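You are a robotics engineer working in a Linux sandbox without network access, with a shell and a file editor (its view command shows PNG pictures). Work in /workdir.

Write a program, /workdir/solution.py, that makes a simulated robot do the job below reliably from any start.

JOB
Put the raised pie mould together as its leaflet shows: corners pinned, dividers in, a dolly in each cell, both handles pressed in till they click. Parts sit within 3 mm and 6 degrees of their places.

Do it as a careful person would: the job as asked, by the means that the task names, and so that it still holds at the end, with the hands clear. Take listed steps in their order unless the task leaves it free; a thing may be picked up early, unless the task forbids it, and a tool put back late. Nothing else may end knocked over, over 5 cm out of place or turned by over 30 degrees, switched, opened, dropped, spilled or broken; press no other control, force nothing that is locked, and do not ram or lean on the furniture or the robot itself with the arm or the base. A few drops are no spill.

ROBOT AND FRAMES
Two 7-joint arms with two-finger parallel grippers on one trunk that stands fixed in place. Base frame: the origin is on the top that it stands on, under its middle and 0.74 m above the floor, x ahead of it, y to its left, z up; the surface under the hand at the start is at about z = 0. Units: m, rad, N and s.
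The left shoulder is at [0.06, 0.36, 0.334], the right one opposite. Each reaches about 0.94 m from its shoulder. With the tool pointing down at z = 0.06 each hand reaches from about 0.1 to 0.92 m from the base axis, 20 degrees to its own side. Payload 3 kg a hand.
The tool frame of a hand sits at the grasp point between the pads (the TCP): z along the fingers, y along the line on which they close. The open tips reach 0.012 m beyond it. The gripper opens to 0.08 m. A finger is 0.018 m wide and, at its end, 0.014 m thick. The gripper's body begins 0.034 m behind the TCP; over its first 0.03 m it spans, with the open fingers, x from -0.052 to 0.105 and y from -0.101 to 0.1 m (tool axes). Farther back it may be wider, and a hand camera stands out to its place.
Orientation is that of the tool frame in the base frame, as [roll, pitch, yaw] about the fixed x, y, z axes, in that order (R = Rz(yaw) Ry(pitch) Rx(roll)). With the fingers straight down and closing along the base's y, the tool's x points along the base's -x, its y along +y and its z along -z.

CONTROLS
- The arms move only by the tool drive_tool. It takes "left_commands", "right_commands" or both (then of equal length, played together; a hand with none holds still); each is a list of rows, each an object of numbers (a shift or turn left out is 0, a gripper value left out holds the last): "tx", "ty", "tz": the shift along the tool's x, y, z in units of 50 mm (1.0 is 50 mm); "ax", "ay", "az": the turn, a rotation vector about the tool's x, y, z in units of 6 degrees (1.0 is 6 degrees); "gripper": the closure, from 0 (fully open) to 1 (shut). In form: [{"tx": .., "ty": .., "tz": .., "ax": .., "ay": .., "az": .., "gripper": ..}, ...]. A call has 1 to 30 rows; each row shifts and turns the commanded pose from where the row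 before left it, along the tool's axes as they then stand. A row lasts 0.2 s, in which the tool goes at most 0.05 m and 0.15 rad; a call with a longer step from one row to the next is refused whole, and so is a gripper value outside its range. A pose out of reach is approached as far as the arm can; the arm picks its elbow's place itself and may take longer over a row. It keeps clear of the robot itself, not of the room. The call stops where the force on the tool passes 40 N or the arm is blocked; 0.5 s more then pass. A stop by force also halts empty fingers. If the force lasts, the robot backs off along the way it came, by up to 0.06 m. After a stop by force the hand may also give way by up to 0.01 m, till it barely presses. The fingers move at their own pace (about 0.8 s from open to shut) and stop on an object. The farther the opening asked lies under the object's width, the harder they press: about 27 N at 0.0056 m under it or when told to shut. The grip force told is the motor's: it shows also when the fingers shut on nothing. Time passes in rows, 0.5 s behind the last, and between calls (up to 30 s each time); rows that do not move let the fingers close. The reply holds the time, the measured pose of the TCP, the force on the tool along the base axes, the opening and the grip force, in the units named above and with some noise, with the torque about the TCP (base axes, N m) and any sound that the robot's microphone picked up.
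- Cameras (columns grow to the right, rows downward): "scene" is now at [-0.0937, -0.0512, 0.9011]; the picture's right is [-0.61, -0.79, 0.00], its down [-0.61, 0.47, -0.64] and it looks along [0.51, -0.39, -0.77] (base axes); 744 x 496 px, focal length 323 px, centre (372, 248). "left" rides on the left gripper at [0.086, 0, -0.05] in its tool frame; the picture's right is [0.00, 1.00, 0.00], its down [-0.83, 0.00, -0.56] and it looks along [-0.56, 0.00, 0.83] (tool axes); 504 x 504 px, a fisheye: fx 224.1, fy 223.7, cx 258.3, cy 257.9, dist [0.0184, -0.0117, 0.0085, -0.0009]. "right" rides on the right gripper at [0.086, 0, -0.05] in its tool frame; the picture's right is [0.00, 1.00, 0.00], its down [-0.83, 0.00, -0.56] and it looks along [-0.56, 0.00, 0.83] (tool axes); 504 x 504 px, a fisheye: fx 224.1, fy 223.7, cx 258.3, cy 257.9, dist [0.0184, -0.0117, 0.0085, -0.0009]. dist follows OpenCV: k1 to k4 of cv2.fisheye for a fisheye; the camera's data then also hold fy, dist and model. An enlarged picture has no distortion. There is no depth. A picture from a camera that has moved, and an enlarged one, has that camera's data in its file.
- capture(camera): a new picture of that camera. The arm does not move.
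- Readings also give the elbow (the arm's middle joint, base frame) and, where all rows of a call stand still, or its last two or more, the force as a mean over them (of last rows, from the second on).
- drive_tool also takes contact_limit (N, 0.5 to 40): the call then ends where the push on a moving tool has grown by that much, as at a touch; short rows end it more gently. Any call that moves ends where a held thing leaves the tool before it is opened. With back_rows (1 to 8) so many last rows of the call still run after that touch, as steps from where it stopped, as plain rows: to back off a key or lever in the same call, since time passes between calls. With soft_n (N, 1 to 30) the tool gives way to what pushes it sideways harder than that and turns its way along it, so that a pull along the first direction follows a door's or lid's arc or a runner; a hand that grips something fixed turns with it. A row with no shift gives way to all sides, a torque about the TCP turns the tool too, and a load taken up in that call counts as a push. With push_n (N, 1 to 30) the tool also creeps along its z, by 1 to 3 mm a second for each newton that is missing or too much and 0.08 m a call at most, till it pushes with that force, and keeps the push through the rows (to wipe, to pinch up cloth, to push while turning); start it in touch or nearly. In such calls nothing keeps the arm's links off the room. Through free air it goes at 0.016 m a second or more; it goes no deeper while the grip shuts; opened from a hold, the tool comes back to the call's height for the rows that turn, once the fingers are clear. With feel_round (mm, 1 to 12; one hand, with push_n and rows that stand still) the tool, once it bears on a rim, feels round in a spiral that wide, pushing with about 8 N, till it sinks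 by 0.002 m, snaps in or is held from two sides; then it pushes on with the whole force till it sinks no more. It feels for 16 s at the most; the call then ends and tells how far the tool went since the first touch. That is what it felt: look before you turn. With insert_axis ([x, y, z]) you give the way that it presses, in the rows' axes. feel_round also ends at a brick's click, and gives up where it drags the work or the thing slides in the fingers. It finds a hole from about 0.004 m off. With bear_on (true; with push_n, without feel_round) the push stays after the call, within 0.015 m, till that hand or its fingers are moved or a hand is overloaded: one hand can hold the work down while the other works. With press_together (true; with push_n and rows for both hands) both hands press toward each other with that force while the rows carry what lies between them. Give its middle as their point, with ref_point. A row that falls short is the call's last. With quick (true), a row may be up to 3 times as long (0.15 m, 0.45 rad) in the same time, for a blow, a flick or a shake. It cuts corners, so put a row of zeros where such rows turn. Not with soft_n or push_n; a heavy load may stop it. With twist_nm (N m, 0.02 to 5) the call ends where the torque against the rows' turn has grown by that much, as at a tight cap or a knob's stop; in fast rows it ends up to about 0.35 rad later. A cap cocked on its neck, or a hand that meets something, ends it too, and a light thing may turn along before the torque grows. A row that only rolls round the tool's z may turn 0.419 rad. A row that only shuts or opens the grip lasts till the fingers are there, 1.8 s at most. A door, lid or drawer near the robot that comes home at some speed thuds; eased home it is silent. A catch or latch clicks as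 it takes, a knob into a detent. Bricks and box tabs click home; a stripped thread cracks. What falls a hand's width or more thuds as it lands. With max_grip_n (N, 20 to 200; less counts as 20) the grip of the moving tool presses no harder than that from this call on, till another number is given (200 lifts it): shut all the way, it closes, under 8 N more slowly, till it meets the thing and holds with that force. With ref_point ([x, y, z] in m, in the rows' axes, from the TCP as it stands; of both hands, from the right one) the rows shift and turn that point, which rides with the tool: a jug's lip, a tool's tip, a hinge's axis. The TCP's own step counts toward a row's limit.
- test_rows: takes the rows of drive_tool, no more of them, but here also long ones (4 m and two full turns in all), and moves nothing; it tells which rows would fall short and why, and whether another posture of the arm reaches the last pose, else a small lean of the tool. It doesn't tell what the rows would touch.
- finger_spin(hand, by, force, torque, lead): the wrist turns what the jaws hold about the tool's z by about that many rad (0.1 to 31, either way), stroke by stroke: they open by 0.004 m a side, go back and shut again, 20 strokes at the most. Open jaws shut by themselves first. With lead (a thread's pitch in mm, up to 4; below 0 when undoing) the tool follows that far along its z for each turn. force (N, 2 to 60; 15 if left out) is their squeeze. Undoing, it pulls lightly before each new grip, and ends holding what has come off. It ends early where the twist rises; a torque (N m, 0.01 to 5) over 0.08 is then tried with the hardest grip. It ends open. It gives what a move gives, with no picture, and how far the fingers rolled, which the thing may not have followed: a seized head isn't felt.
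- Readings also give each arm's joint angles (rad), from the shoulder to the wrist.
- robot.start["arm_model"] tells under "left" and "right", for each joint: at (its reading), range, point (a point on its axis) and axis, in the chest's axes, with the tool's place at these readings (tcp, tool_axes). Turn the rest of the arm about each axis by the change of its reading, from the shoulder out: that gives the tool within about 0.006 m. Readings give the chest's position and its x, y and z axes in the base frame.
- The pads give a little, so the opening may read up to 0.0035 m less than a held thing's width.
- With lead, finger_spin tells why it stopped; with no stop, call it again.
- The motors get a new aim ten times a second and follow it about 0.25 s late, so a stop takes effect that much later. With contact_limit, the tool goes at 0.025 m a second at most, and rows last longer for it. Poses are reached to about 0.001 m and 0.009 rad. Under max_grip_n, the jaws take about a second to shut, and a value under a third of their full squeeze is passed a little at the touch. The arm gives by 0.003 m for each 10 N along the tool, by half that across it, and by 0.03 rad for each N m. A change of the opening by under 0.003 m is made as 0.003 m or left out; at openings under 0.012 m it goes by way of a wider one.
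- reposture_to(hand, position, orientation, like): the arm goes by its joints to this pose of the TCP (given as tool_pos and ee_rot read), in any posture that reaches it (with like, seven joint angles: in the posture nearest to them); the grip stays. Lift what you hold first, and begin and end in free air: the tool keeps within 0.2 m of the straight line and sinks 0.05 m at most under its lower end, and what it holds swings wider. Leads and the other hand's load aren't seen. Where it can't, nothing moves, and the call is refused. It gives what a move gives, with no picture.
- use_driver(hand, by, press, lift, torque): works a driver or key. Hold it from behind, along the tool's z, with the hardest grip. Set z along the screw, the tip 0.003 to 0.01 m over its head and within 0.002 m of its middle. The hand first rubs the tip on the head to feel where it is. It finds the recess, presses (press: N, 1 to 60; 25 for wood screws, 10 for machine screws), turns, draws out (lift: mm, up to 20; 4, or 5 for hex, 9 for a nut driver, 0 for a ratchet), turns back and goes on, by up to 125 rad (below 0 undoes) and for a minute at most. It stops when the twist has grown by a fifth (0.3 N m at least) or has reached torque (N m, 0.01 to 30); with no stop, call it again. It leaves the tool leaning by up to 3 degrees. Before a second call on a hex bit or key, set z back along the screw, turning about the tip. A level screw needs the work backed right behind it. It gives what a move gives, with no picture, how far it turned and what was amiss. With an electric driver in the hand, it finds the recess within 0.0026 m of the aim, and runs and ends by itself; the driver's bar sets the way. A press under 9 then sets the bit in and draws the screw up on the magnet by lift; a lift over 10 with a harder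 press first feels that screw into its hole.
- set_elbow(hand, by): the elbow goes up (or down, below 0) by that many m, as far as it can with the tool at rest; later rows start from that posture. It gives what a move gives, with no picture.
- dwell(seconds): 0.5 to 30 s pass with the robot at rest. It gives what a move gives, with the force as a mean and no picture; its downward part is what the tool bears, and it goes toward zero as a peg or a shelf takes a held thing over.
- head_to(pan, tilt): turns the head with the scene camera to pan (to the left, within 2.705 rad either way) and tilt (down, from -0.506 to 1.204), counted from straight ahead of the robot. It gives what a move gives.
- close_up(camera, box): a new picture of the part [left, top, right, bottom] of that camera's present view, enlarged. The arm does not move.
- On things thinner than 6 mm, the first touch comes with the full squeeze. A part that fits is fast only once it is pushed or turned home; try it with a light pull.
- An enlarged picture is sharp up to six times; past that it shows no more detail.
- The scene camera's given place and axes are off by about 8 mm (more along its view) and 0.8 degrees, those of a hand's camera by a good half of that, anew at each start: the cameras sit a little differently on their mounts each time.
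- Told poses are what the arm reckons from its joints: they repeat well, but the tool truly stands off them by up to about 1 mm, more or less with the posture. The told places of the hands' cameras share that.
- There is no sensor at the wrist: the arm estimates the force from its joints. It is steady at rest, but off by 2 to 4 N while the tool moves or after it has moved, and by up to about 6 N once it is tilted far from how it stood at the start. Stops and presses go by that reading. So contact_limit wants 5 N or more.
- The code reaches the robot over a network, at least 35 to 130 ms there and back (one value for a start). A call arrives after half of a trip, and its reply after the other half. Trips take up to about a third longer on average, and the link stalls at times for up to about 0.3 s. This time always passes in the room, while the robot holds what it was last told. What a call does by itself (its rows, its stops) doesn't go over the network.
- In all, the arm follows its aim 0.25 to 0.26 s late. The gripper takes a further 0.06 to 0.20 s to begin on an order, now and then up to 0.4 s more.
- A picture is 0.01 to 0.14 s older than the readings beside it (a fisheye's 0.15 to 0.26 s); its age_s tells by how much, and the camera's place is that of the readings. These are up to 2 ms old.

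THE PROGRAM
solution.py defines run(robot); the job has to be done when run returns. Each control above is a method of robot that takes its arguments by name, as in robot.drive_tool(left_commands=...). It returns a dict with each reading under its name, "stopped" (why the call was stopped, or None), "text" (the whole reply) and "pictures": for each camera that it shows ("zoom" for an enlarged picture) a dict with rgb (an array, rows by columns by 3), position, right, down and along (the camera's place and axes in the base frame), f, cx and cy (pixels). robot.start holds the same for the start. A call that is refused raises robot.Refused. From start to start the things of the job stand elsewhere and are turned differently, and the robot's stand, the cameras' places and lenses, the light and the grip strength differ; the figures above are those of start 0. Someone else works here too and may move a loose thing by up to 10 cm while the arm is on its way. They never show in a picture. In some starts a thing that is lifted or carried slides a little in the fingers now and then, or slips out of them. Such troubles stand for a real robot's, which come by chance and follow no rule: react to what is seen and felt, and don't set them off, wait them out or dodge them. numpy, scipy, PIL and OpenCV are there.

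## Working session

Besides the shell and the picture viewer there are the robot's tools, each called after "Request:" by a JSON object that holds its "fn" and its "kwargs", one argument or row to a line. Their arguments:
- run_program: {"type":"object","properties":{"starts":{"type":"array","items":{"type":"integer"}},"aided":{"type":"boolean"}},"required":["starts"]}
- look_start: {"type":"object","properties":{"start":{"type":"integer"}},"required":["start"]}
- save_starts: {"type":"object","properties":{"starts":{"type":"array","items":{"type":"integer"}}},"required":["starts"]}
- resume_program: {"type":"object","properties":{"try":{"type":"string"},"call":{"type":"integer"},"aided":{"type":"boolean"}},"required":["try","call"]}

Start 0 reads:
time: 0.0
left_tool_pos: [0.5569, -0.0544, 0.3372]
left_ee_rot: [-3.141, 0.0, -3.142]
left_wrist_force: [0.0, 0.0, 0.0]
left_wrist_torque: [0.0, 0.0, 0.0]
left_finger_gap: 0.0802
left_grip_force: 0.1
left_joint angles: [0.634, 0.3, 0.07, 1.655, -0.023, 1.189, 0.709]
left_elbow: [0.195, 0.2531, 0.611]
right_tool_pos: [0.069, -0.7798, 0.3013]
right_ee_rot: [-3.141, 0.0, -3.14]
right_wrist_force: [0.0, 0.0, 0.0]
right_wrist_torque: [0.0, 0.0, 0.0]
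right_finger_gap: 0.0802
right_grip_force: 0.0
right_joint angles: [-1.546, -0.349, -0.003, 2.527, -0.002, 0.965, -1.55]
right_elbow: [0.059, -0.3291, 0.6589]
chest position: [-0.0001, -0.0, 0.334]
chest axes: [[1.0, 0.0, 0.0], [0.0, 1.0, 0.0], [0.0, 0.0, 1.0]]
head pan, tilt: [-0.658, 0.873]
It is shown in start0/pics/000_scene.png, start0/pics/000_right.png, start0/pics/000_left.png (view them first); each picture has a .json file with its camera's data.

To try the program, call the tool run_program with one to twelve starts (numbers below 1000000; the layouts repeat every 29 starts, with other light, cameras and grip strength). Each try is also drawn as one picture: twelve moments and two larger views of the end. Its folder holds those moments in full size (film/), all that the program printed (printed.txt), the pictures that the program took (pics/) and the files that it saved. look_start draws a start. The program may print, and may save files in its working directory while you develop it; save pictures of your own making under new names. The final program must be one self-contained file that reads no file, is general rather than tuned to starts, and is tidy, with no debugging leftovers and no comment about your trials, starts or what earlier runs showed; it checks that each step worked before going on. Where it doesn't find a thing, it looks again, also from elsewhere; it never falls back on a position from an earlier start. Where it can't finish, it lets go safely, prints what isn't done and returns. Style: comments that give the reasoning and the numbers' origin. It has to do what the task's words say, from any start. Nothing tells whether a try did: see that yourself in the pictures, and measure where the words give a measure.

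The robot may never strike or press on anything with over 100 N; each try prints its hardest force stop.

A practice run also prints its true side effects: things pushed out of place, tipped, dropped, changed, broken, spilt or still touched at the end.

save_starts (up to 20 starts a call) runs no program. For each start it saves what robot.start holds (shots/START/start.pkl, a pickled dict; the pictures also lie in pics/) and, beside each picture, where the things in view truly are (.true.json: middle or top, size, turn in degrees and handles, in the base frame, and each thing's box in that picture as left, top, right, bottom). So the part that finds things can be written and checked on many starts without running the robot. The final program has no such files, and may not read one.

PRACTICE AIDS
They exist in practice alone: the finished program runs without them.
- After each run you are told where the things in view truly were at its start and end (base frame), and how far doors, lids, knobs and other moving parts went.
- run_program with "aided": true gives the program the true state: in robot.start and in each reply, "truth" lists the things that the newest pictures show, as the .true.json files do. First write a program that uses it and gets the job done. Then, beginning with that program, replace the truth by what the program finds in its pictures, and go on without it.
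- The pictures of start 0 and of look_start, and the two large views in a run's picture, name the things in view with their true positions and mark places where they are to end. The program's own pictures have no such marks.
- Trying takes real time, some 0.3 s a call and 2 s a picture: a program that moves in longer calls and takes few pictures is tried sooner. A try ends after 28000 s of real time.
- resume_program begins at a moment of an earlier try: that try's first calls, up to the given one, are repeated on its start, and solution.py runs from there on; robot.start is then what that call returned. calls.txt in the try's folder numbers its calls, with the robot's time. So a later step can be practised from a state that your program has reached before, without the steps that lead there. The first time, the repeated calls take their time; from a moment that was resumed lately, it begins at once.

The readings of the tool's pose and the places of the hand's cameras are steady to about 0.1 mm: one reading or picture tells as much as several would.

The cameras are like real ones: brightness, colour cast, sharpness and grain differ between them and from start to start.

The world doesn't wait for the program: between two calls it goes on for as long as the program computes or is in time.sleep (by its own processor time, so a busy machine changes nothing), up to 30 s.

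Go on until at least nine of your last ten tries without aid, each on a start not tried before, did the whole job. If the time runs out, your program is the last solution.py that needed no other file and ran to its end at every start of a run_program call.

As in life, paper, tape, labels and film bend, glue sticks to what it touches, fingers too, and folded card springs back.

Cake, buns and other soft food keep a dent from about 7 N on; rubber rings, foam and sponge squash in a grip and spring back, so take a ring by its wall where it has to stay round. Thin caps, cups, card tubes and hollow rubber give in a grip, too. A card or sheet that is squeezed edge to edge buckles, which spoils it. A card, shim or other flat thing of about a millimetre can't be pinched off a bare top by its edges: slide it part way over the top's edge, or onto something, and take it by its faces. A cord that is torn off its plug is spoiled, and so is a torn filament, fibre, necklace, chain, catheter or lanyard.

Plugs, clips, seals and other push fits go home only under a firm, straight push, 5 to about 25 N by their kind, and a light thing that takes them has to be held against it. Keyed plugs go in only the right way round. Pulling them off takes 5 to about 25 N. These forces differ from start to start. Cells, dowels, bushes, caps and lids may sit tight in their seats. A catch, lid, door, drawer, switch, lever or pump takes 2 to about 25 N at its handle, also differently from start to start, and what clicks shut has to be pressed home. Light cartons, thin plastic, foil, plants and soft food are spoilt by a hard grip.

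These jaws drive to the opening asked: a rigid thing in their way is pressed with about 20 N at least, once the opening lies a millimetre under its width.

```bash
cd /workdir; ls -laR . | head -50; cat start0/pics/*.json; nproc; python3 -c "import cv2, scipy, numpy; print(cv2.__version__, scipy.__version__, numpy.__version__)"
```

```text
.:
total 16
drwxr-xr-x  4 agent agent 4096 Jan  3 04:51 .
drwxr-xr-x 22 root  root  4096 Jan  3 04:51 ..
drwxr-xr-x  2 agent agent 4096 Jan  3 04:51 pics
drwxr-xr-x  3 agent agent 4096 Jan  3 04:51 start0

./pics:
total 8
drwxr-xr-x 2 agent agent 4096 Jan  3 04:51 .
drwxr-xr-x 4 agent agent 4096 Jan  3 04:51 ..

./start0:
total 12
drwxr-xr-x 3 agent agent 4096 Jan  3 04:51 .
drwxr-xr-x 4 agent agent 4096 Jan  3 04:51 ..
drwxr-xr-x 2 agent agent 4096 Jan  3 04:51 pics

./start0/pics:
total 1156
drwxr-xr-x 2 agent agent   4096 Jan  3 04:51 .
drwxr-xr-x 3 agent agent   4096 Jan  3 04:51 ..
-rw-r--r-- 1 agent agent    273 Jan  1  1970 000_left.json
-rw-r--r-- 1 agent agent 309764 Jan  1  1970 000_left.png
-rw-r--r-- 1 agent agent    272 Jan  1  1970 000_right.json
-rw-r--r-- 1 agent agent 337901 Jan  1  1970 000_right.png
-rw-r--r-- 1 agent agent    200 Jan  1  1970 000_scene.json
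-rw-r--r-- 1 agent agent 508431 Jan  1  1970 000_scene.png
{"position": [0.4721, -0.0551, 0.3876], "right": [0.0001, 1.0, 0.0011], "down": [0.8274, -0.0007, 0.5616], "along": [0.5616, 0.0009, -0.8274], "f": 224.1, "cx": 258.3, "cy": 257.9, "fy": 223.7, "dist": [0.0184, -0.0117, 0.0085, -0.0009], "model": "fisheye", "age_s": 0.172}{"position": [-0.0175, -0.7791, 0.3507], "right": [-0.0011, 1.0, 0.0009], "down": [0.827, 0.0004, 0.5621], "along": [0.5621, 0.0013, -0.827], "f": 224.1, "cx": 258.3, "cy": 257.9, "fy": 223.7, "dist": [0.0184, -0.0117, 0.0085, -0.0009], "model": "fisheye", "age_s": 0.222}{"position": [-0.0937, -0.0512, 0.9011], "right": [-0.6112, -0.7915, 0.0], "down": [-0.6066, 0.4684, -0.6424], "along": [0.5084, -0.3926, -0.7664], "f": 323.4, "cx": 372.0, "cy": 248.0, "age_s": 0.07}2
4.12.0 1.16.1 2.3.5
```

View /workdir/start0/pics/000_scene.png

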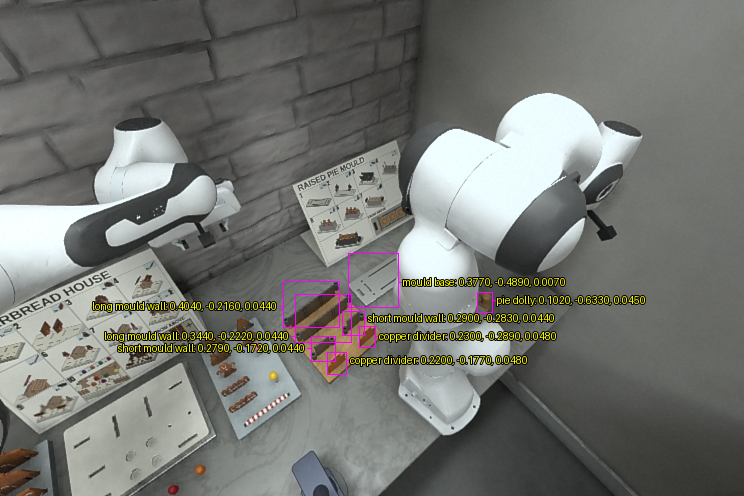

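View /workdir/start0/pics/000_right.png

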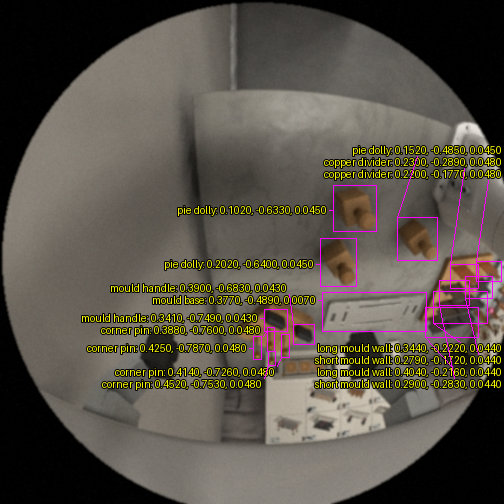

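View /workdir/start0/pics/000_left.png

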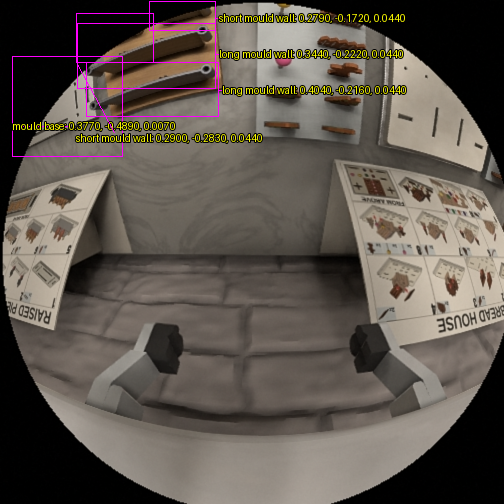

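Request:
{"fn": "save_starts", "kwargs": {
  "starts": [0,1,2,3,4,5,6,7,8,9,10,11,12,13,14,15,16,17,18,19]
}}

```text
shots/0: start.pkl, pics/000_scene.true.json, pics/000_right.true.json, pics/000_left.true.json
shots/1: start.pkl, pics/000_scene.true.json, pics/000_right.true.json, pics/000_left.true.json
shots/2: start.pkl, pics/000_scene.true.json, pics/000_right.true.json, pics/000_left.true.json
shots/3: start.pkl, pics/000_scene.true.json, pics/000_right.true.json, pics/000_left.true.json
shots/4: start.pkl, pics/000_scene.true.json, pics/000_right.true.json, pics/000_left.true.json
shots/5: start.pkl, pics/000_scene.true.json, pics/000_right.true.json, pics/000_left.true.json
shots/6: start.pkl, pics/000_scene.true.json, pics/000_right.true.json, pics/000_left.true.json
shots/7: start.pkl, pics/000_scene.true.json, pics/000_right.true.json, pics/000_left.true.json
shots/8: start.pkl, pics/000_scene.true.json, pics/000_right.true.json, pics/000_left.true.json
shots/9: start.pkl, pics/000_scene.true.json, pics/000_right.true.json, pics/000_left.true.json
shots/10: start.pkl, pics/000_scene.true.json, pics/000_right.true.json, pics/000_left.true.json
shots/11: start.pkl, pics/000_scene.true.json, pics/000_right.true.json, pics/000_left.true.json
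shots/12: start.pkl, pics/000_scene.true.json, pics/000_right.true.json, pics/000_left.true.json
shots/13: start.pkl, pics/000_scene.true.json, pics/000_right.true.json, pics/000_left.true.json
shots/14: start.pkl, pics/000_scene.true.json, pics/000_right.true.json, pics/000_left.true.json
shots/15: start.pkl, pics/000_scene.true.json, pics/000_right.true.json, pics/000_left.true.json
shots/16: start.pkl, pics/000_scene.true.json, pics/000_right.true.json, pics/000_left.true.json
shots/17: start.pkl, pics/000_scene.true.json, pics/000_right.true.json, pics/000_left.true.json
shots/18: start.pkl, pics/000_scene.true.json, pics/000_right.true.json, pics/000_left.true.json
shots/19: start.pkl, pics/000_scene.true.json, pics/000_right.true.json, pics/000_left.true.json
```

```bash
cd /workdir; ls shots/0/pics; cat shots/0/pics/000_right.true.json; echo; python3 -c "
import pickle
d=pickle.load(open('shots/0/start.pkl','rb'))
for k,v in d.items():
    if k=='pictures':
        for c,p in v.items(): print(c,{a:(b if a!='rgb' else b.shape) for a,b in p.items()})
    else: print(k,':',v)
"
```

```text
000_left.json
000_left.png
000_left.true.json
000_right.json
000_right.png
000_right.true.json
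000_scene.json
000_scene.png
000_scene.true.json
{"time_s": 0.0, "things": [{"name": "mould base", "centre": [0.377, -0.489, 0.007], "size": [0.272, 0.1, 0.014], "yaw": -89.0, "tilt": 0, "foot_top_z": [0.0, 0.014], "box": [322, 292, 426, 331]}, {"name": "long mould wall", "centre": [0.344, -0.222, 0.044], "size": [0.195, 0.015, 0.068], "yaw": -85.0, "tilt": 0, "foot_top_z": [0.01, 0.078], "box": [433, 291, 487, 323]}, {"name": "short mould wall", "centre": [0.279, -0.172, 0.044], "size": [0.079, 0.015, 0.068], "yaw": -85.0, "tilt": 0, "foot_top_z": [0.01, 0.078], "box": [465, 276, 492, 298]}, {"name": "copper divider", "centre": [0.22, -0.177, 0.048], "size": [0.059, 0.003, 0.078], "yaw": -85.0, "tilt": 0, "foot_top_z": [0.009, 0.087], "box": [476, 261, 501, 281]}, {"name": "long mould wall", "centre": [0.404, -0.216, 0.044], "size": [0.195, 0.015, 0.068], "yaw": -85.0, "tilt": 0, "foot_top_z": [0.01, 0.078], "box": [425, 307, 478, 337]}, {"name": "short mould wall", "centre": [0.29, -0.283, 0.044], "size": [0.079, 0.015, 0.068], "yaw": -85.0, "tilt": 0, "foot_top_z": [0.01, 0.078], "box": [439, 280, 469, 305]}, {"name": "copper divider", "centre": [0.23, -0.289, 0.048], "size": [0.059, 0.003, 0.078], "yaw": -85.0, "tilt": 0, "foot_top_z": [0.009, 0.087], "box": [450, 264, 478, 288]}, {"name": "corner pin", "centre": [0.414, -0.726, 0.048], "size": [0.014, 0.014, 0.083], "yaw": -127.0, "tilt": 2, "foot_top_z": [0.006, 0.089], "box": [281, 334, 289, 357]}, {"name": "corner pin", "centre": [0.388, -0.76, 0.048], "size": [0.014, 0.014, 0.083], "yaw": -127.0, "tilt": 2, "foot_top_z": [0.006, 0.089], "box": [267, 327, 274, 351]}, {"name": "corner pin", "centre": [0.452, -0.753, 0.048], "size": [0.014, 0.014, 0.083], "yaw": -127.0, "tilt": 2, "foot_top_z": [0.006, 0.089], "box":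 [268, 351, 275, 365]}, {"name": "corner pin", "centre": [0.425, -0.787, 0.048], "size": [0.014, 0.014, 0.083], "yaw": -127.0, "tilt": 2, "foot_top_z": [0.006, 0.089], "box": [253, 336, 261, 359]}, {"name": "pie dolly", "centre": [0.102, -0.633, 0.045], "size": [0.045, 0.045, 0.089], "yaw": 110.0, "tilt": 0, "foot_top_z": [0.0, 0.089], "box": [333, 185, 376, 231]}, {"name": "pie dolly", "centre": [0.202, -0.64, 0.045], "size": [0.045, 0.045, 0.089], "yaw": -52.0, "tilt": 0, "foot_top_z": [0.0, 0.089], "box": [320, 238, 356, 286]}, {"name": "pie dolly", "centre": [0.152, -0.485, 0.045], "size": [0.045, 0.045, 0.089], "yaw": -137.0, "tilt": 0, "foot_top_z": [0.0, 0.089], "box": [397, 217, 437, 260]}, {"name": "mould handle", "centre": [0.39, -0.683, 0.043], "size": [0.016, 0.048, 0.038], "yaw": -37.0, "tilt": 0, "foot_top_z": [0.024, 0.062], "box": [293, 324, 314, 344]}, {"name": "mould handle", "centre": [0.341, -0.749, 0.043], "size": [0.016, 0.048, 0.038], "yaw": -37.0, "tilt": 0, "foot_top_z": [0.024, 0.062], "box": [264, 309, 287, 331]}]}
stopped : None
text : time: 0.0
left_tool_pos: [0.5569, -0.0544, 0.3372]
left_ee_rot: [-3.141, 0.0, -3.142]
left_wrist_force: [0.0, 0.0, 0.0]
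left_wrist_torque: [0.0, 0.0, 0.0]
left_finger_gap: 0.0802
left_grip_force: 0.1
left_joint angles: [0.634, 0.3, 0.07, 1.655, -0.023, 1.189, 0.709]
left_elbow: [0.195, 0.2531, 0.611]
right_tool_pos: [0.069, -0.7798, 0.3013]
right_ee_rot: [-3.141, 0.0, -3.14]
right_wrist_force: [0.0, 0.0, 0.0]
right_wrist_torque: [0.0, 0.0, 0.0]
right_finger_gap: 0.0802
right_grip_force: 0.0
right_joint angles: [-1.546, -0.349, -0.003, 2.527, -0.002, 0.965, -1.55]
right_elbow: [0.059, -0.3291, 0.6589]
chest position: [-0.0001, -0.0, 0.334]
chest axes: [[1.0, 0.0, 0.0], [0.0, 1.0, 0.0], [0.0, 0.0, 1.0]]
head pan, tilt: [-0.658, 0.873]
time : 0.0
left_tool_pos : [0.5569, -0.0544, 0.3372]
left_ee_rot : [-3.141, 0.0, -3.142]
left_wrist_force : [0.0, 0.0, 0.0]
left_wrist_torque : [0.0, 0.0, 0.0]
left_finger_gap : 0.0802
left_grip_force : 0.1
left_joint angles : [0.634, 0.3, 0.07, 1.655, -0.023, 1.189, 0.709]
left_elbow : [0.195, 0.2531, 0.611]
right_tool_pos : [0.069, -0.7798, 0.3013]
right_ee_rot : [-3.141, 0.0, -3.14]
right_wrist_force : [0.0, 0.0, 0.0]
right_wrist_torque : [0.0, 0.0, 0.0]
right_finger_gap : 0.0802
right_grip_force : 0.0
right_joint angles : [-1.546, -0.349, -0.003, 2.527, -0.002, 0.965, -1.55]
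right_elbow : [0.059, -0.3291, 0.6589]
chest position : [-0.0001, -0.0, 0.334]
chest axes : [[1.0, 0.0, 0.0], [0.0, 1.0, 0.0], [0.0, 0.0, 1.0]]
head pan, tilt : [-0.658, 0.873]
scene {'position': array([-0.0937, -0.0512,  0.9011]), 'right': array([-0.6112, -0.7915,  0.    ]), 'down': array([-0.6066,  0.4684, -0.6424]), 'along': array([ 0.5084, -0.3926, -0.7664]), 'f': 323.4, 'cx': 372.0, 'cy': 248.0, 'age_s': 0.07, 'rgb': (496, 744, 3)}
right {'position': array([-0.0175, -0.7791,  0.3507]), 'right': array([-1.1e-03,  1.0e+00,  9.0e-04]), 'down': array([8.270e-01, 4.000e-04, 5.621e-01]), 'along': array([ 0.5621,  0.0013, -0.827 ]), 'f': 224.1, 'cx': 258.3, 'cy': 257.9, 'fy': 223.7, 'dist': array([ 0.0184, -0.0117,  0.0085, -0.0009]), 'model': 'fisheye', 'age_s': 0.222, 'rgb': (504, 504, 3)}
left {'position': array([ 0.4721, -0.0551,  0.3876]), 'right': array([1.0e-04, 1.0e+00, 1.1e-03]), 'down': array([ 8.274e-01, -7.000e-04,  5.616e-01]), 'along': array([ 0.5616,  0.0009, -0.8274]), 'f': 224.1, 'cx': 258.3, 'cy': 257.9, 'fy': 223.7, 'dist': array([ 0.0184, -0.0117,  0.0085, -0.0009]), 'model': 'fisheye', 'age_s': 0.172, 'rgb': (504, 504, 3)}
arm_model : {'left': {'at': [0.6339, 0.30072, 0.06981, 1.65387, -0.02217, 1.18822, 0.70878], 'range': [[-2.86234, 2.86234], [-1.72788, 1.72788], [-2.86234, 2.86234], [0.10472, 3.03687], [-2.86234, 2.86234], [-0.57596, 3.12414], [-3.64774, 2.07694]], 'point': [[0.06, 0.36, 0.0], [0.06, 0.36, 0.0], [0.1354, 0.3046, 0.3019], [0.1953, 0.2534, 0.2775], [0.4903, 0.0029, 0.2105], [0.4903, 0.0029, 0.2105], [0.5571, -0.0544, 0.1034]], 'axis': [[0.0, 0.0, -1.0], [0.5922, 0.8058, 0.0], [-0.2386, 0.1754, -0.9551], [0.6445, 0.7643, -0.0207], [-0.7041, 0.6038, 0.3737], [0.651, 0.7591, 0.0], [0.0003, -0.0002, 1.0]], 'slides': [False, False, False,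 False, False, False, False], 'tcp': [0.557, -0.0544, 0.0034], 'tool_axes': [[-1.0, 0.0, 0.0003], [0.0, 1.0, 0.0002], [-0.0003, 0.0002, -1.0]]}, 'right': {'at': [-1.54636, -0.34976, -0.00279, 2.52636, -0.00122, 0.96482, -1.54933], 'range': [[-2.86234, 2.86234], [-1.72788, 1.72788], [-2.86234, 2.86234], [0.10472, 3.03687], [-2.86234, 2.86234], [-0.57596, 3.12414], [-3.64774, 2.07694]], 'point': [[0.06, -0.36, 0.0], [0.06, -0.36, 0.0], [0.0574, -0.2518, 0.2969], [0.059, -0.3292, 0.3252], [0.0671, -0.6918, 0.1743], [0.0671, -0.6918, 0.1743], [0.0691, -0.7798, 0.0673]], 'axis': [[0.0, 0.0, 1.0], [0.9997, 0.0244, 0.0], [-0.0084, 0.3425, 0.9395], [0.9998, 0.0218, 0.001], [0.0185, -0.8218, -0.5695], [0.9997, 0.0225, 0.0], [0.0, 0.0, -1.0]], 'slides': [False, False, False, False, False, False, False], 'tcp': [0.0691, -0.7798, -0.0327], 'tool_axes': [[-1.0, -0.001, 0.0], [-0.001, 1.0, 0.0], [0.0, 0.0, -1.0]]}}
```

Request:
{"fn": "save_starts", "kwargs": {
  "starts": [20,21,22,23,24,25,26,27,28]
}}

```text
shots/20: start.pkl, pics/000_scene.true.json, pics/000_right.true.json, pics/000_left.true.json
shots/21: start.pkl, pics/000_scene.true.json, pics/000_right.true.json, pics/000_left.true.json
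shots/22: start.pkl, pics/000_scene.true.json, pics/000_right.true.json, pics/000_left.true.json
shots/23: start.pkl, pics/000_scene.true.json, pics/000_right.true.json, pics/000_left.true.json
shots/24: start.pkl, pics/000_scene.true.json, pics/000_right.true.json, pics/000_left.true.json
shots/25: start.pkl, pics/000_scene.true.json, pics/000_right.true.json, pics/000_left.true.json
shots/26: start.pkl, pics/000_scene.true.json, pics/000_right.true.json, pics/000_left.true.json
shots/27: start.pkl, pics/000_scene.true.json, pics/000_right.true.json, pics/000_left.true.json
shots/28: start.pkl, pics/000_scene.true.json, pics/000_right.true.json, pics/000_left.true.json
```

```bash
cd /workdir; mkdir -p tools view; cat > tools/layouts.py <<'E'
import pickle, json, numpy as np, cv2
from PIL import Image
tiles=[]
for s in range(29):
    d=pickle.load(open(f'shots/{s}/start.pkl','rb'))
    th={}
    for c in ('scene','left','right'):
        for t in json.load(open(f'shots/{s}/pics/000_{c}.true.json'))['things']:
            th[(t['name'],tuple(t['centre']))]=t
    print(s,'L',d['left_tool_pos'],d['left_ee_rot'],'R',d['right_tool_pos'],d['right_ee_rot'],d['head pan, tilt'],d['chest position'],len(th))
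    for k in sorted(th): 
        t=th[k]
        if s<6 or 'base' in k[0]: print('    ',t['name'],t['centre'],t['size'],t['yaw'],t['tilt'],t['foot_top_z'], [x for x in t if x not in('name','centre','size','yaw','tilt','foot_top_z','box')])
E
python3 tools/layouts.py; python3 -c "
from PIL import Image
W=Image.new('RGB',(744*3,496*3))
for i in range(9):
    W.paste(Image.open(f'/workdir/shots/{i}/pics/000_scene.png'),(744*(i%3),496*(i//3)))
W.save('/workdir/view/a.png')"
```

```text
0 L [0.5569, -0.0544, 0.3372] [-3.141, 0.0, -3.142] R [0.069, -0.7798, 0.3013] [-3.141, 0.0, -3.14] [-0.658, 0.873] [-0.0001, -0.0, 0.334] 16
     copper divider [0.22, -0.177, 0.048] [0.059, 0.003, 0.078] -85.0 0 [0.009, 0.087] []
     copper divider [0.23, -0.289, 0.048] [0.059, 0.003, 0.078] -85.0 0 [0.009, 0.087] []
     corner pin [0.388, -0.76, 0.048] [0.014, 0.014, 0.083] -127.0 2 [0.006, 0.089] []
     corner pin [0.414, -0.726, 0.048] [0.014, 0.014, 0.083] -127.0 2 [0.006, 0.089] []
     corner pin [0.425, -0.787, 0.048] [0.014, 0.014, 0.083] -127.0 2 [0.006, 0.089] []
     corner pin [0.452, -0.753, 0.048] [0.014, 0.014, 0.083] -127.0 2 [0.006, 0.089] []
     long mould wall [0.344, -0.222, 0.044] [0.195, 0.015, 0.068] -85.0 0 [0.01, 0.078] []
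     long mould wall [0.404, -0.216, 0.044] [0.195, 0.015, 0.068] -85.0 0 [0.01, 0.078] []
     mould base [0.377, -0.489, 0.007] [0.272, 0.1, 0.014] -89.0 0 [0.0, 0.014] []
     mould handle [0.341, -0.749, 0.043] [0.016, 0.048, 0.038] -37.0 0 [0.024, 0.062] []
     mould handle [0.39, -0.683, 0.043] [0.016, 0.048, 0.038] -37.0 0 [0.024, 0.062] []
     pie dolly [0.102, -0.633, 0.045] [0.045, 0.045, 0.089] 110.0 0 [0.0, 0.089] []
     pie dolly [0.152, -0.485, 0.045] [0.045, 0.045, 0.089] -137.0 0 [0.0, 0.089] []
     pie dolly [0.202, -0.64, 0.045] [0.045, 0.045, 0.089] -52.0 0 [0.0, 0.089] []
     short mould wall [0.279, -0.172, 0.044] [0.079, 0.015, 0.068] -85.0 0 [0.01, 0.078] []
     short mould wall [0.29, -0.283, 0.044] [0.079, 0.015, 0.068] -85.0 0 [0.01, 0.078] []
1 L [0.5501, -0.1033, 0.2712] [3.142, 0.0, -3.141] R [0.3306, -0.4604, 0.318] [-3.14, 0.0, 3.142] [-0.593, 1.155] [-0.0, 0.0001, 0.3339] 16
     copper divider [0.182, 0.009, 0.048] [0.059, 0.003, 0.078] -84.0 0 [0.009, 0.087] []
     copper divider [0.194, -0.103, 0.048] [0.059, 0.003, 0.078] -84.0 0 [0.009, 0.087] []
     corner pin [0.406, -0.56, 0.048] [0.014, 0.014, 0.083] -97.0 2 [0.006, 0.089] []
     corner pin [0.413, -0.517, 0.048] [0.014, 0.014, 0.083] -97.0 2 [0.006, 0.089] []
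     corner pin [0.452, -0.565, 0.048] [0.014, 0.014, 0.083] -97.0 2 [0.006, 0.089] []
     corner pin [0.459, -0.522, 0.048] [0.014, 0.014, 0.083] -97.0 2 [0.006, 0.089] []
     long mould wall [0.308, -0.034, 0.044] [0.195, 0.015, 0.068] -84.0 0 [0.01, 0.078] []
     long mould wall [0.367, -0.028, 0.044] [0.195, 0.015, 0.068] -84.0 0 [0.01, 0.078] []
     mould base [0.355, -0.305, 0.007] [0.272, 0.1, 0.014] -56.0 0 [0.0, 0.014] []
     mould handle [0.36, -0.573, 0.043] [0.016, 0.048, 0.038] -7.0 0 [0.024, 0.062] []
     mould handle [0.37, -0.492, 0.043] [0.016, 0.048, 0.038] -7.0 0 [0.024, 0.062] []
     pie dolly [0.162, -0.477, 0.045] [0.045, 0.045, 0.089] -51.0 0 [0.0, 0.089] []
     pie dolly [0.183, -0.216, 0.045] [0.045, 0.045, 0.089] -91.0 0 [0.0, 0.089] []
     pie dolly [0.28, -0.498, 0.045] [0.045, 0.045, 0.089] -155.0 0 [0.0, 0.089] []
     short mould wall [0.242, 0.015, 0.044] [0.079, 0.015, 0.068] -84.0 0 [0.01, 0.078] []
     short mould wall [0.254, -0.096, 0.044] [0.079, 0.015, 0.068] -84.0 0 [0.01, 0.078] []
2 L [0.4837, -0.0354, 0.301] [3.142, 0.0, 3.141] R [0.0664, -0.668, 0.3043] [-3.142, 0.0, 3.142] [-0.716, 1.119] [-0.0, 0.0, 0.3338] 16
     copper divider [0.259, -0.089, 0.048] [0.059, 0.003, 0.078] -85.0 0 [0.009, 0.087] []
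     copper divider [0.268, -0.201, 0.048] [0.059, 0.003, 0.078] -85.0 0 [0.009, 0.087] []
     corner pin [0.379, -0.683, 0.048] [0.014, 0.014, 0.083] -97.0 2 [0.006, 0.089] []
     corner pin [0.385, -0.641, 0.048] [0.014, 0.014, 0.083] -97.0 2 [0.006, 0.089] []
     corner pin [0.425, -0.689, 0.048] [0.014, 0.014, 0.083] -97.0 2 [0.006, 0.089] []
     corner pin [0.432, -0.645, 0.048] [0.014, 0.014, 0.083] -97.0 2 [0.006, 0.089] []
     long mould wall [0.383, -0.135, 0.044] [0.195, 0.015, 0.068] -85.0 0 [0.01, 0.078] []
     long mould wall [0.443, -0.13, 0.044] [0.195, 0.015, 0.068] -85.0 0 [0.01, 0.078] []
     mould base [0.153, -0.625, 0.007] [0.272, 0.1, 0.014] -166.0 0 [0.0, 0.014] []
     mould handle [0.333, -0.697, 0.043] [0.016, 0.048, 0.038] -7.0 0 [0.024, 0.062] []
     mould handle [0.343, -0.616, 0.043] [0.016, 0.048, 0.038] -7.0 0 [0.024, 0.062] []
     pie dolly [0.262, -0.419, 0.045] [0.045, 0.045, 0.089] -122.0 0 [0.0, 0.089] []
     pie dolly [0.352, -0.449, 0.045] [0.045, 0.045, 0.089] 111.0 0 [0.0, 0.089] []
     pie dolly [0.549, -0.694, 0.045] [0.045, 0.045, 0.089] -147.0 0 [0.0, 0.089] []
     short mould wall [0.319, -0.084, 0.044] [0.079, 0.015, 0.068] -85.0 0 [0.01, 0.078] []
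     short mould wall [0.328, -0.196, 0.044] [0.079, 0.015, 0.068] -85.0 0 [0.01, 0.078] []
3 L [0.4855, -0.0237, 0.2497] [3.142, 0.003, 3.142] R [0.3117, -0.4641, 0.3465] [-3.141, -0.002, -3.141] [-0.429, 1.066] [-0.0001, -0.0001, 0.3342] 16
     copper divider [0.295, 0.01, 0.048] [0.059, 0.003, 0.078] -95.0 0 [0.009, 0.087] []
     copper divider [0.304, 0.122, 0.048] [0.059, 0.003, 0.078] -95.0 0 [0.009, 0.087] []
     corner pin [0.387, -0.496, 0.048] [0.014, 0.014, 0.083] -104.0 2 [0.006, 0.089] []
     corner pin [0.399, -0.455, 0.048] [0.014, 0.014, 0.083] -104.0 2 [0.006, 0.089] []
     corner pin [0.432, -0.507, 0.048] [0.014, 0.014, 0.083] -104.0 2 [0.006, 0.089] []
     corner pin [0.444, -0.465, 0.048] [0.014, 0.014, 0.083] -104.0 2 [0.006, 0.089] []
     long mould wall [0.419, 0.056, 0.044] [0.195, 0.015, 0.068] -95.0 0 [0.01, 0.078] []
     long mould wall [0.479, 0.051, 0.044] [0.195, 0.015, 0.068] -95.0 0 [0.01, 0.078] []
     mould base [0.329, -0.203, 0.007] [0.272, 0.1, 0.014] -90.0 0 [0.0, 0.014] []
     mould handle [0.34, -0.504, 0.043] [0.016, 0.048, 0.038] -14.0 0 [0.024, 0.062] []
     mould handle [0.36, -0.425, 0.043] [0.016, 0.048, 0.038] -14.0 0 [0.024, 0.062] []
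     pie dolly [0.22, -0.497, 0.045] [0.045, 0.045, 0.089] -42.0 0 [0.0, 0.089] []
     pie dolly [0.225, -0.194, 0.045] [0.045, 0.045, 0.089] -104.0 0 [0.0, 0.089] []
     pie dolly [0.459, -0.29, 0.045] [0.045, 0.045, 0.089] 165.0 0 [0.0, 0.089] []
     short mould wall [0.355, 0.005, 0.044] [0.079, 0.015, 0.068] -95.0 0 [0.01, 0.078] []
     short mould wall [0.364, 0.117, 0.044] [0.079, 0.015, 0.068] -95.0 0 [0.01, 0.078] []
4 L [0.6113, -0.0387, 0.2662] [-3.141, 0.0, -3.141] R [0.3765, -0.4355, 0.2887] [3.142, 0.0, -3.141] [-0.25, 1.082] [-0.0001, 0.0, 0.334] 16
     copper divider [0.133, 0.113, 0.048] [0.059, 0.003, 0.078] -80.0 0 [0.009, 0.087] []
     copper divider [0.153, 0.003, 0.048] [0.059, 0.003, 0.078] -80.0 0 [0.009, 0.087] []
     corner pin [0.4, -0.449, 0.048] [0.014, 0.014, 0.083] -92.0 2 [0.006, 0.089] []
     corner pin [0.402, -0.405, 0.048] [0.014, 0.014, 0.083] -92.0 2 [0.006, 0.089] []
     corner pin [0.446, -0.449, 0.048] [0.014, 0.014, 0.083] -92.0 2 [0.006, 0.089] []
     corner pin [0.448, -0.406, 0.048] [0.014, 0.014, 0.083] -92.0 2 [0.006, 0.089] []
     long mould wall [0.261, 0.079, 0.044] [0.195, 0.015, 0.068] -80.0 0 [0.01, 0.078] []
     long mould wall [0.32, 0.09, 0.044] [0.195, 0.015, 0.068] -80.0 0 [0.01, 0.078] []
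     mould base [0.378, -0.201, 0.007] [0.272, 0.1, 0.014] -92.0 0 [0.0, 0.014] []
     mould handle [0.355, -0.466, 0.043] [0.016, 0.048, 0.038] -2.0 0 [0.024, 0.062] []
     mould handle [0.358, -0.384, 0.043] [0.016, 0.048, 0.038] -2.0 0 [0.024, 0.062] []
     pie dolly [0.105, -0.142, 0.045] [0.045, 0.045, 0.089] -143.0 0 [0.0, 0.089] []
     pie dolly [0.239, -0.141, 0.045] [0.045, 0.045, 0.089] 30.0 0 [0.0, 0.089] []
     pie dolly [0.407, -0.535, 0.045] [0.045, 0.045, 0.089] 96.0 0 [0.0, 0.089] []
     short mould wall [0.192, 0.124, 0.044] [0.079, 0.015, 0.068] -80.0 0 [0.01, 0.078] []
     short mould wall [0.212, 0.014, 0.044] [0.079, 0.015, 0.068] -80.0 0 [0.01, 0.078] []
5 L [0.4847, -0.0265, 0.3459] [3.141, 0.002, 3.14] R [0.4621, -0.476, 0.2765] [3.142, -0.002, -3.141] [-0.639, 1.1] [0.0002, -0.0001, 0.3341] 16
     copper divider [0.285, 0.016, 0.048] [0.059, 0.003, 0.078] -94.0 0 [0.009, 0.087] []
     copper divider [0.293, 0.127, 0.048] [0.059, 0.003, 0.078] -94.0 0 [0.009, 0.087] []
     corner pin [0.368, -0.507, 0.048] [0.014, 0.014, 0.083] -97.0 2 [0.006, 0.089] []
     corner pin [0.374, -0.464, 0.048] [0.014, 0.014, 0.083] -97.0 2 [0.006, 0.089] []
     corner pin [0.414, -0.512, 0.048] [0.014, 0.014, 0.083] -97.0 2 [0.006, 0.089] []
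     corner pin [0.42, -0.469, 0.048] [0.014, 0.014, 0.083] -97.0 2 [0.006, 0.089] []
     long mould wall [0.409, 0.062, 0.044] [0.195, 0.015, 0.068] -94.0 0 [0.01, 0.078] []
     long mould wall [0.468, 0.057, 0.044] [0.195, 0.015, 0.068] -94.0 0 [0.01, 0.078] []
     mould base [0.33, -0.205, 0.007] [0.272, 0.1, 0.014] -90.0 0 [0.0, 0.014] []
     mould handle [0.322, -0.521, 0.043] [0.016, 0.048, 0.038] -7.0 0 [0.024, 0.062] []
     mould handle [0.332, -0.44, 0.043] [0.016, 0.048, 0.038] -7.0 0 [0.024, 0.062] []
     pie dolly [0.199, -0.164, 0.045] [0.045, 0.045, 0.089] 170.0 0 [0.0, 0.089] []
     pie dolly [0.203, -0.236, 0.045] [0.045, 0.045, 0.089] -117.0 0 [0.0, 0.089] []
     pie dolly [0.239, -0.477, 0.045] [0.045, 0.045, 0.089] 109.0 0 [0.0, 0.089] []
     short mould wall [0.344, 0.011, 0.044] [0.079, 0.015, 0.068] -94.0 0 [0.01, 0.078] []
     short mould wall [0.353, 0.123, 0.044] [0.079, 0.015, 0.068] -94.0 0 [0.01, 0.078] []
6 L [0.5546, -0.0762, 0.2948] [-3.142, 0.0, 3.142] R [0.4414, -0.4773, 0.2611] [-3.141, 0.002, -3.14] [-0.283, 1.063] [0.0, -0.0001, 0.3339] 16
     mould base [0.401, -0.21, 0.007] [0.272, 0.1, 0.014] 104.0 0 [0.0, 0.014] []
7 L [0.4841, -0.0223, 0.3319] [3.14, 0.0, 3.14] R [0.3817, -0.483, 0.2735] [3.141, -0.002, -3.14] [-0.686, 0.932] [-0.0001, 0.0, 0.3341] 16
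     mould base [0.276, -0.459, 0.007] [0.272, 0.1, 0.014] 81.0 0 [0.0, 0.014] []
8 L [0.5494, -0.0909, 0.2994] [-3.141, 0.0, 3.141] R [0.1571, -0.6521, 0.3031] [-3.142, 0.0, 3.141] [-0.834, 1.08] [-0.0, 0.0001, 0.3339] 16
     mould base [0.277, -0.462, 0.007] [0.272, 0.1, 0.014] -5.0 0 [0.0, 0.014] []
9 L [0.5514, -0.0959, 0.3034] [-3.141, 0.0, 3.142] R [0.3775, -0.4135, 0.2811] [3.142, 0.0, 3.141] [-0.794, 0.96] [-0.0, -0.0001, 0.334] 16
     mould base [0.272, -0.398, 0.007] [0.272, 0.1, 0.014] 175.0 0 [0.0, 0.014] []
10 L [0.5507, -0.1006, 0.2798] [3.141, 0.0, 3.142] R [0.3403, -0.4858, 0.2693] [-3.141, 0.0, -3.142] [-0.522, 1.072] [0.0, -0.0001, 0.3338] 16
     mould base [0.33, -0.279, 0.007] [0.272, 0.1, 0.014] -95.0 0 [0.0, 0.014] []
11 L [0.5269, -0.0298, 0.2942] [3.142, 0.0, 3.141] R [0.3536, -0.4842, 0.3429] [-3.14, 0.0, -3.141] [-0.354, 1.086] [0.0001, 0.0001, 0.334] 16
     mould base [0.289, -0.246, 0.007] [0.272, 0.1, 0.014] -8.0 0 [0.0, 0.014] []
12 L [0.5564, -0.0625, 0.26] [3.141, 0.0, 3.141] R [0.0697, -0.7801, 0.3156] [-3.141, -0.002, -3.14] [-0.93, 0.941] [-0.0001, 0.0002, 0.3339] 16
     mould base [0.148, -0.677, 0.007] [0.272, 0.1, 0.014] 118.0 0 [0.0, 0.014] []
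13 L [0.5309, -0.0132, 0.2598] [3.142, 0.0, -3.142] R [0.0685, -0.7798, 0.2505] [-3.141, 0.0, -3.142] [-0.661, 1.037] [0.0001, 0.0, 0.3339] 16
     mould base [0.318, -0.467, 0.007] [0.272, 0.1, 0.014] -9.0 0 [0.0, 0.014] []
14 L [0.5558, -0.0674, 0.3335] [3.14, 0.002, 3.14] R [0.3405, -0.4115, 0.317] [-3.141, 0.0, 3.141] [-0.201, 1.127] [-0.0001, 0.0001, 0.334] 16
     mould base [0.241, -0.177, 0.007] [0.272, 0.1, 0.014] -174.0 0 [0.0, 0.014] []
15 L [0.5149, -0.0181, 0.3174] [3.142, 0.0, 3.142] R [0.3546, -0.404, 0.2869] [-3.141, 0.0, -3.141] [-0.276, 1.072] [0.0002, 0.0, 0.3338] 16
     mould base [0.33, -0.205, 0.007] [0.272, 0.1, 0.014] -90.0 0 [0.0, 0.014] []
16 L [0.556, -0.0633, 0.2575] [-3.142, 0.0, 3.141] R [0.0689, -0.7795, 0.2763] [3.141, 0.0, 3.141] [-0.764, 1.045] [-0.0002, 0.0003, 0.334] 16
     mould base [0.35, -0.507, 0.007] [0.272, 0.1, 0.014] -100.0 0 [0.0, 0.014] []
17 L [0.4848, -0.0173, 0.2809] [3.141, 0.0, -3.141] R [0.0688, -0.7798, 0.2603] [-3.141, 0.0, -3.141] [-0.901, 0.962] [0.0, -0.0001, 0.3341] 16
     mould base [0.294, -0.469, 0.007] [0.272, 0.1, 0.014] -172.0 0 [0.0, 0.014] []
18 L [0.5497, -0.0136, 0.2643] [3.141, 0.0, -3.141] R [0.3984, -0.4518, 0.2814] [3.142, 0.0, -3.141] [-1.075, 1.002] [-0.0001, 0.0002, 0.334] 16
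     mould base [0.353, -0.497, 0.007] [0.272, 0.1, 0.014] -179.0 0 [0.0, 0.014] []
19 L [0.582, -0.0572, 0.248] [-3.141, 0.0, -3.142] R [0.3766, -0.5563, 0.255] [3.142, 0.0, 3.142] [-0.59, 0.92] [0.0001, 0.0001, 0.3339] 16
     mould base [0.304, -0.428, 0.007] [0.272, 0.1, 0.014] -10.0 0 [0.0, 0.014] []
20 L [0.5534, -0.0853, 0.2906] [3.142, 0.0, -3.142] R [0.3769, -0.5562, 0.2888] [-3.141, 0.0, 3.142] [-0.377, 1.047] [0.0002, -0.0, 0.3341] 16
     mould base [0.226, -0.31, 0.007] [0.272, 0.1, 0.014] 93.0 0 [0.0, 0.014] []
21 L [0.5517, -0.0803, 0.3465] [-3.14, 0.002, 3.141] R [0.4254, -0.499, 0.3478] [3.141, 0.0, -3.141] [-0.6, 0.895] [-0.0, -0.0001, 0.334] 16
     mould base [0.293, -0.367, 0.007] [0.272, 0.1, 0.014] 18.0 0 [0.0, 0.014] []
22 L [0.5894, -0.0355, 0.328] [-3.141, 0.0, 3.142] R [0.3019, -0.458, 0.3392] [-3.141, 0.0, 3.14] [-0.34, 1.061] [-0.0001, 0.0001, 0.3341] 16
     mould base [0.363, -0.169, 0.007] [0.272, 0.1, 0.014] -75.0 0 [0.0, 0.014] []
23 L [0.5516, -0.0984, 0.2748] [-3.14, 0.0, -3.14] R [0.4195, -0.4511, 0.3472] [-3.141, 0.0, -3.141] [-0.286, 1.105] [-0.0001, 0.0, 0.334] 16
     mould base [0.354, -0.098, 0.007] [0.272, 0.1, 0.014] 7.0 0 [0.0, 0.014] []
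24 L [0.5478, -0.0765, 0.3414] [-3.141, 0.0, -3.14] R [0.3796, -0.4554, 0.3031] [-3.141, 0.0, -3.142] [-0.234, 1.131] [0.0001, -0.0002, 0.334] 16
     mould base [0.238, -0.291, 0.007] [0.272, 0.1, 0.014] -93.0 0 [0.0, 0.014] []
25 L [0.5493, -0.1066, 0.2446] [-3.141, 0.0, 3.142] R [0.0694, -0.7796, 0.3063] [3.142, 0.0, -3.14] [-0.934, 1.018] [-0.0002, -0.0003, 0.334] 16
     mould base [0.243, -0.569, 0.007] [0.272, 0.1, 0.014] -176.0 0 [0.0, 0.014] []
26 L [0.5551, -0.0726, 0.3222] [-3.141, 0.0, -3.141] R [0.4152, -0.4864, 0.2769] [-3.141, 0.0, -3.141] [-0.227, 1.127] [-0.0, 0.0001, 0.334] 16
     mould base [0.363, -0.192, 0.007] [0.272, 0.1, 0.014] -79.0 0 [0.0, 0.014] []
27 L [0.485, -0.0018, 0.3361] [3.141, 0.002, 3.14] R [0.4082, -0.5206, 0.3173] [3.141, 0.0, -3.142] [-0.667, 1.007] [-0.0, -0.0001, 0.334] 16
     mould base [0.336, -0.47, 0.007] [0.272, 0.1, 0.014] -172.0 0 [0.0, 0.014] []
28 L [0.5567, -0.0546, 0.3029] [3.141, -0.002, 3.141] R [0.4692, -0.4861, 0.2719] [3.142, 0.0, -3.141] [-0.677, 1.051] [0.0001, 0.0002, 0.3339] 16
     mould base [0.411, -0.408, 0.007] [0.272, 0.1, 0.014] -76.0 0 [0.0, 0.014] []
```

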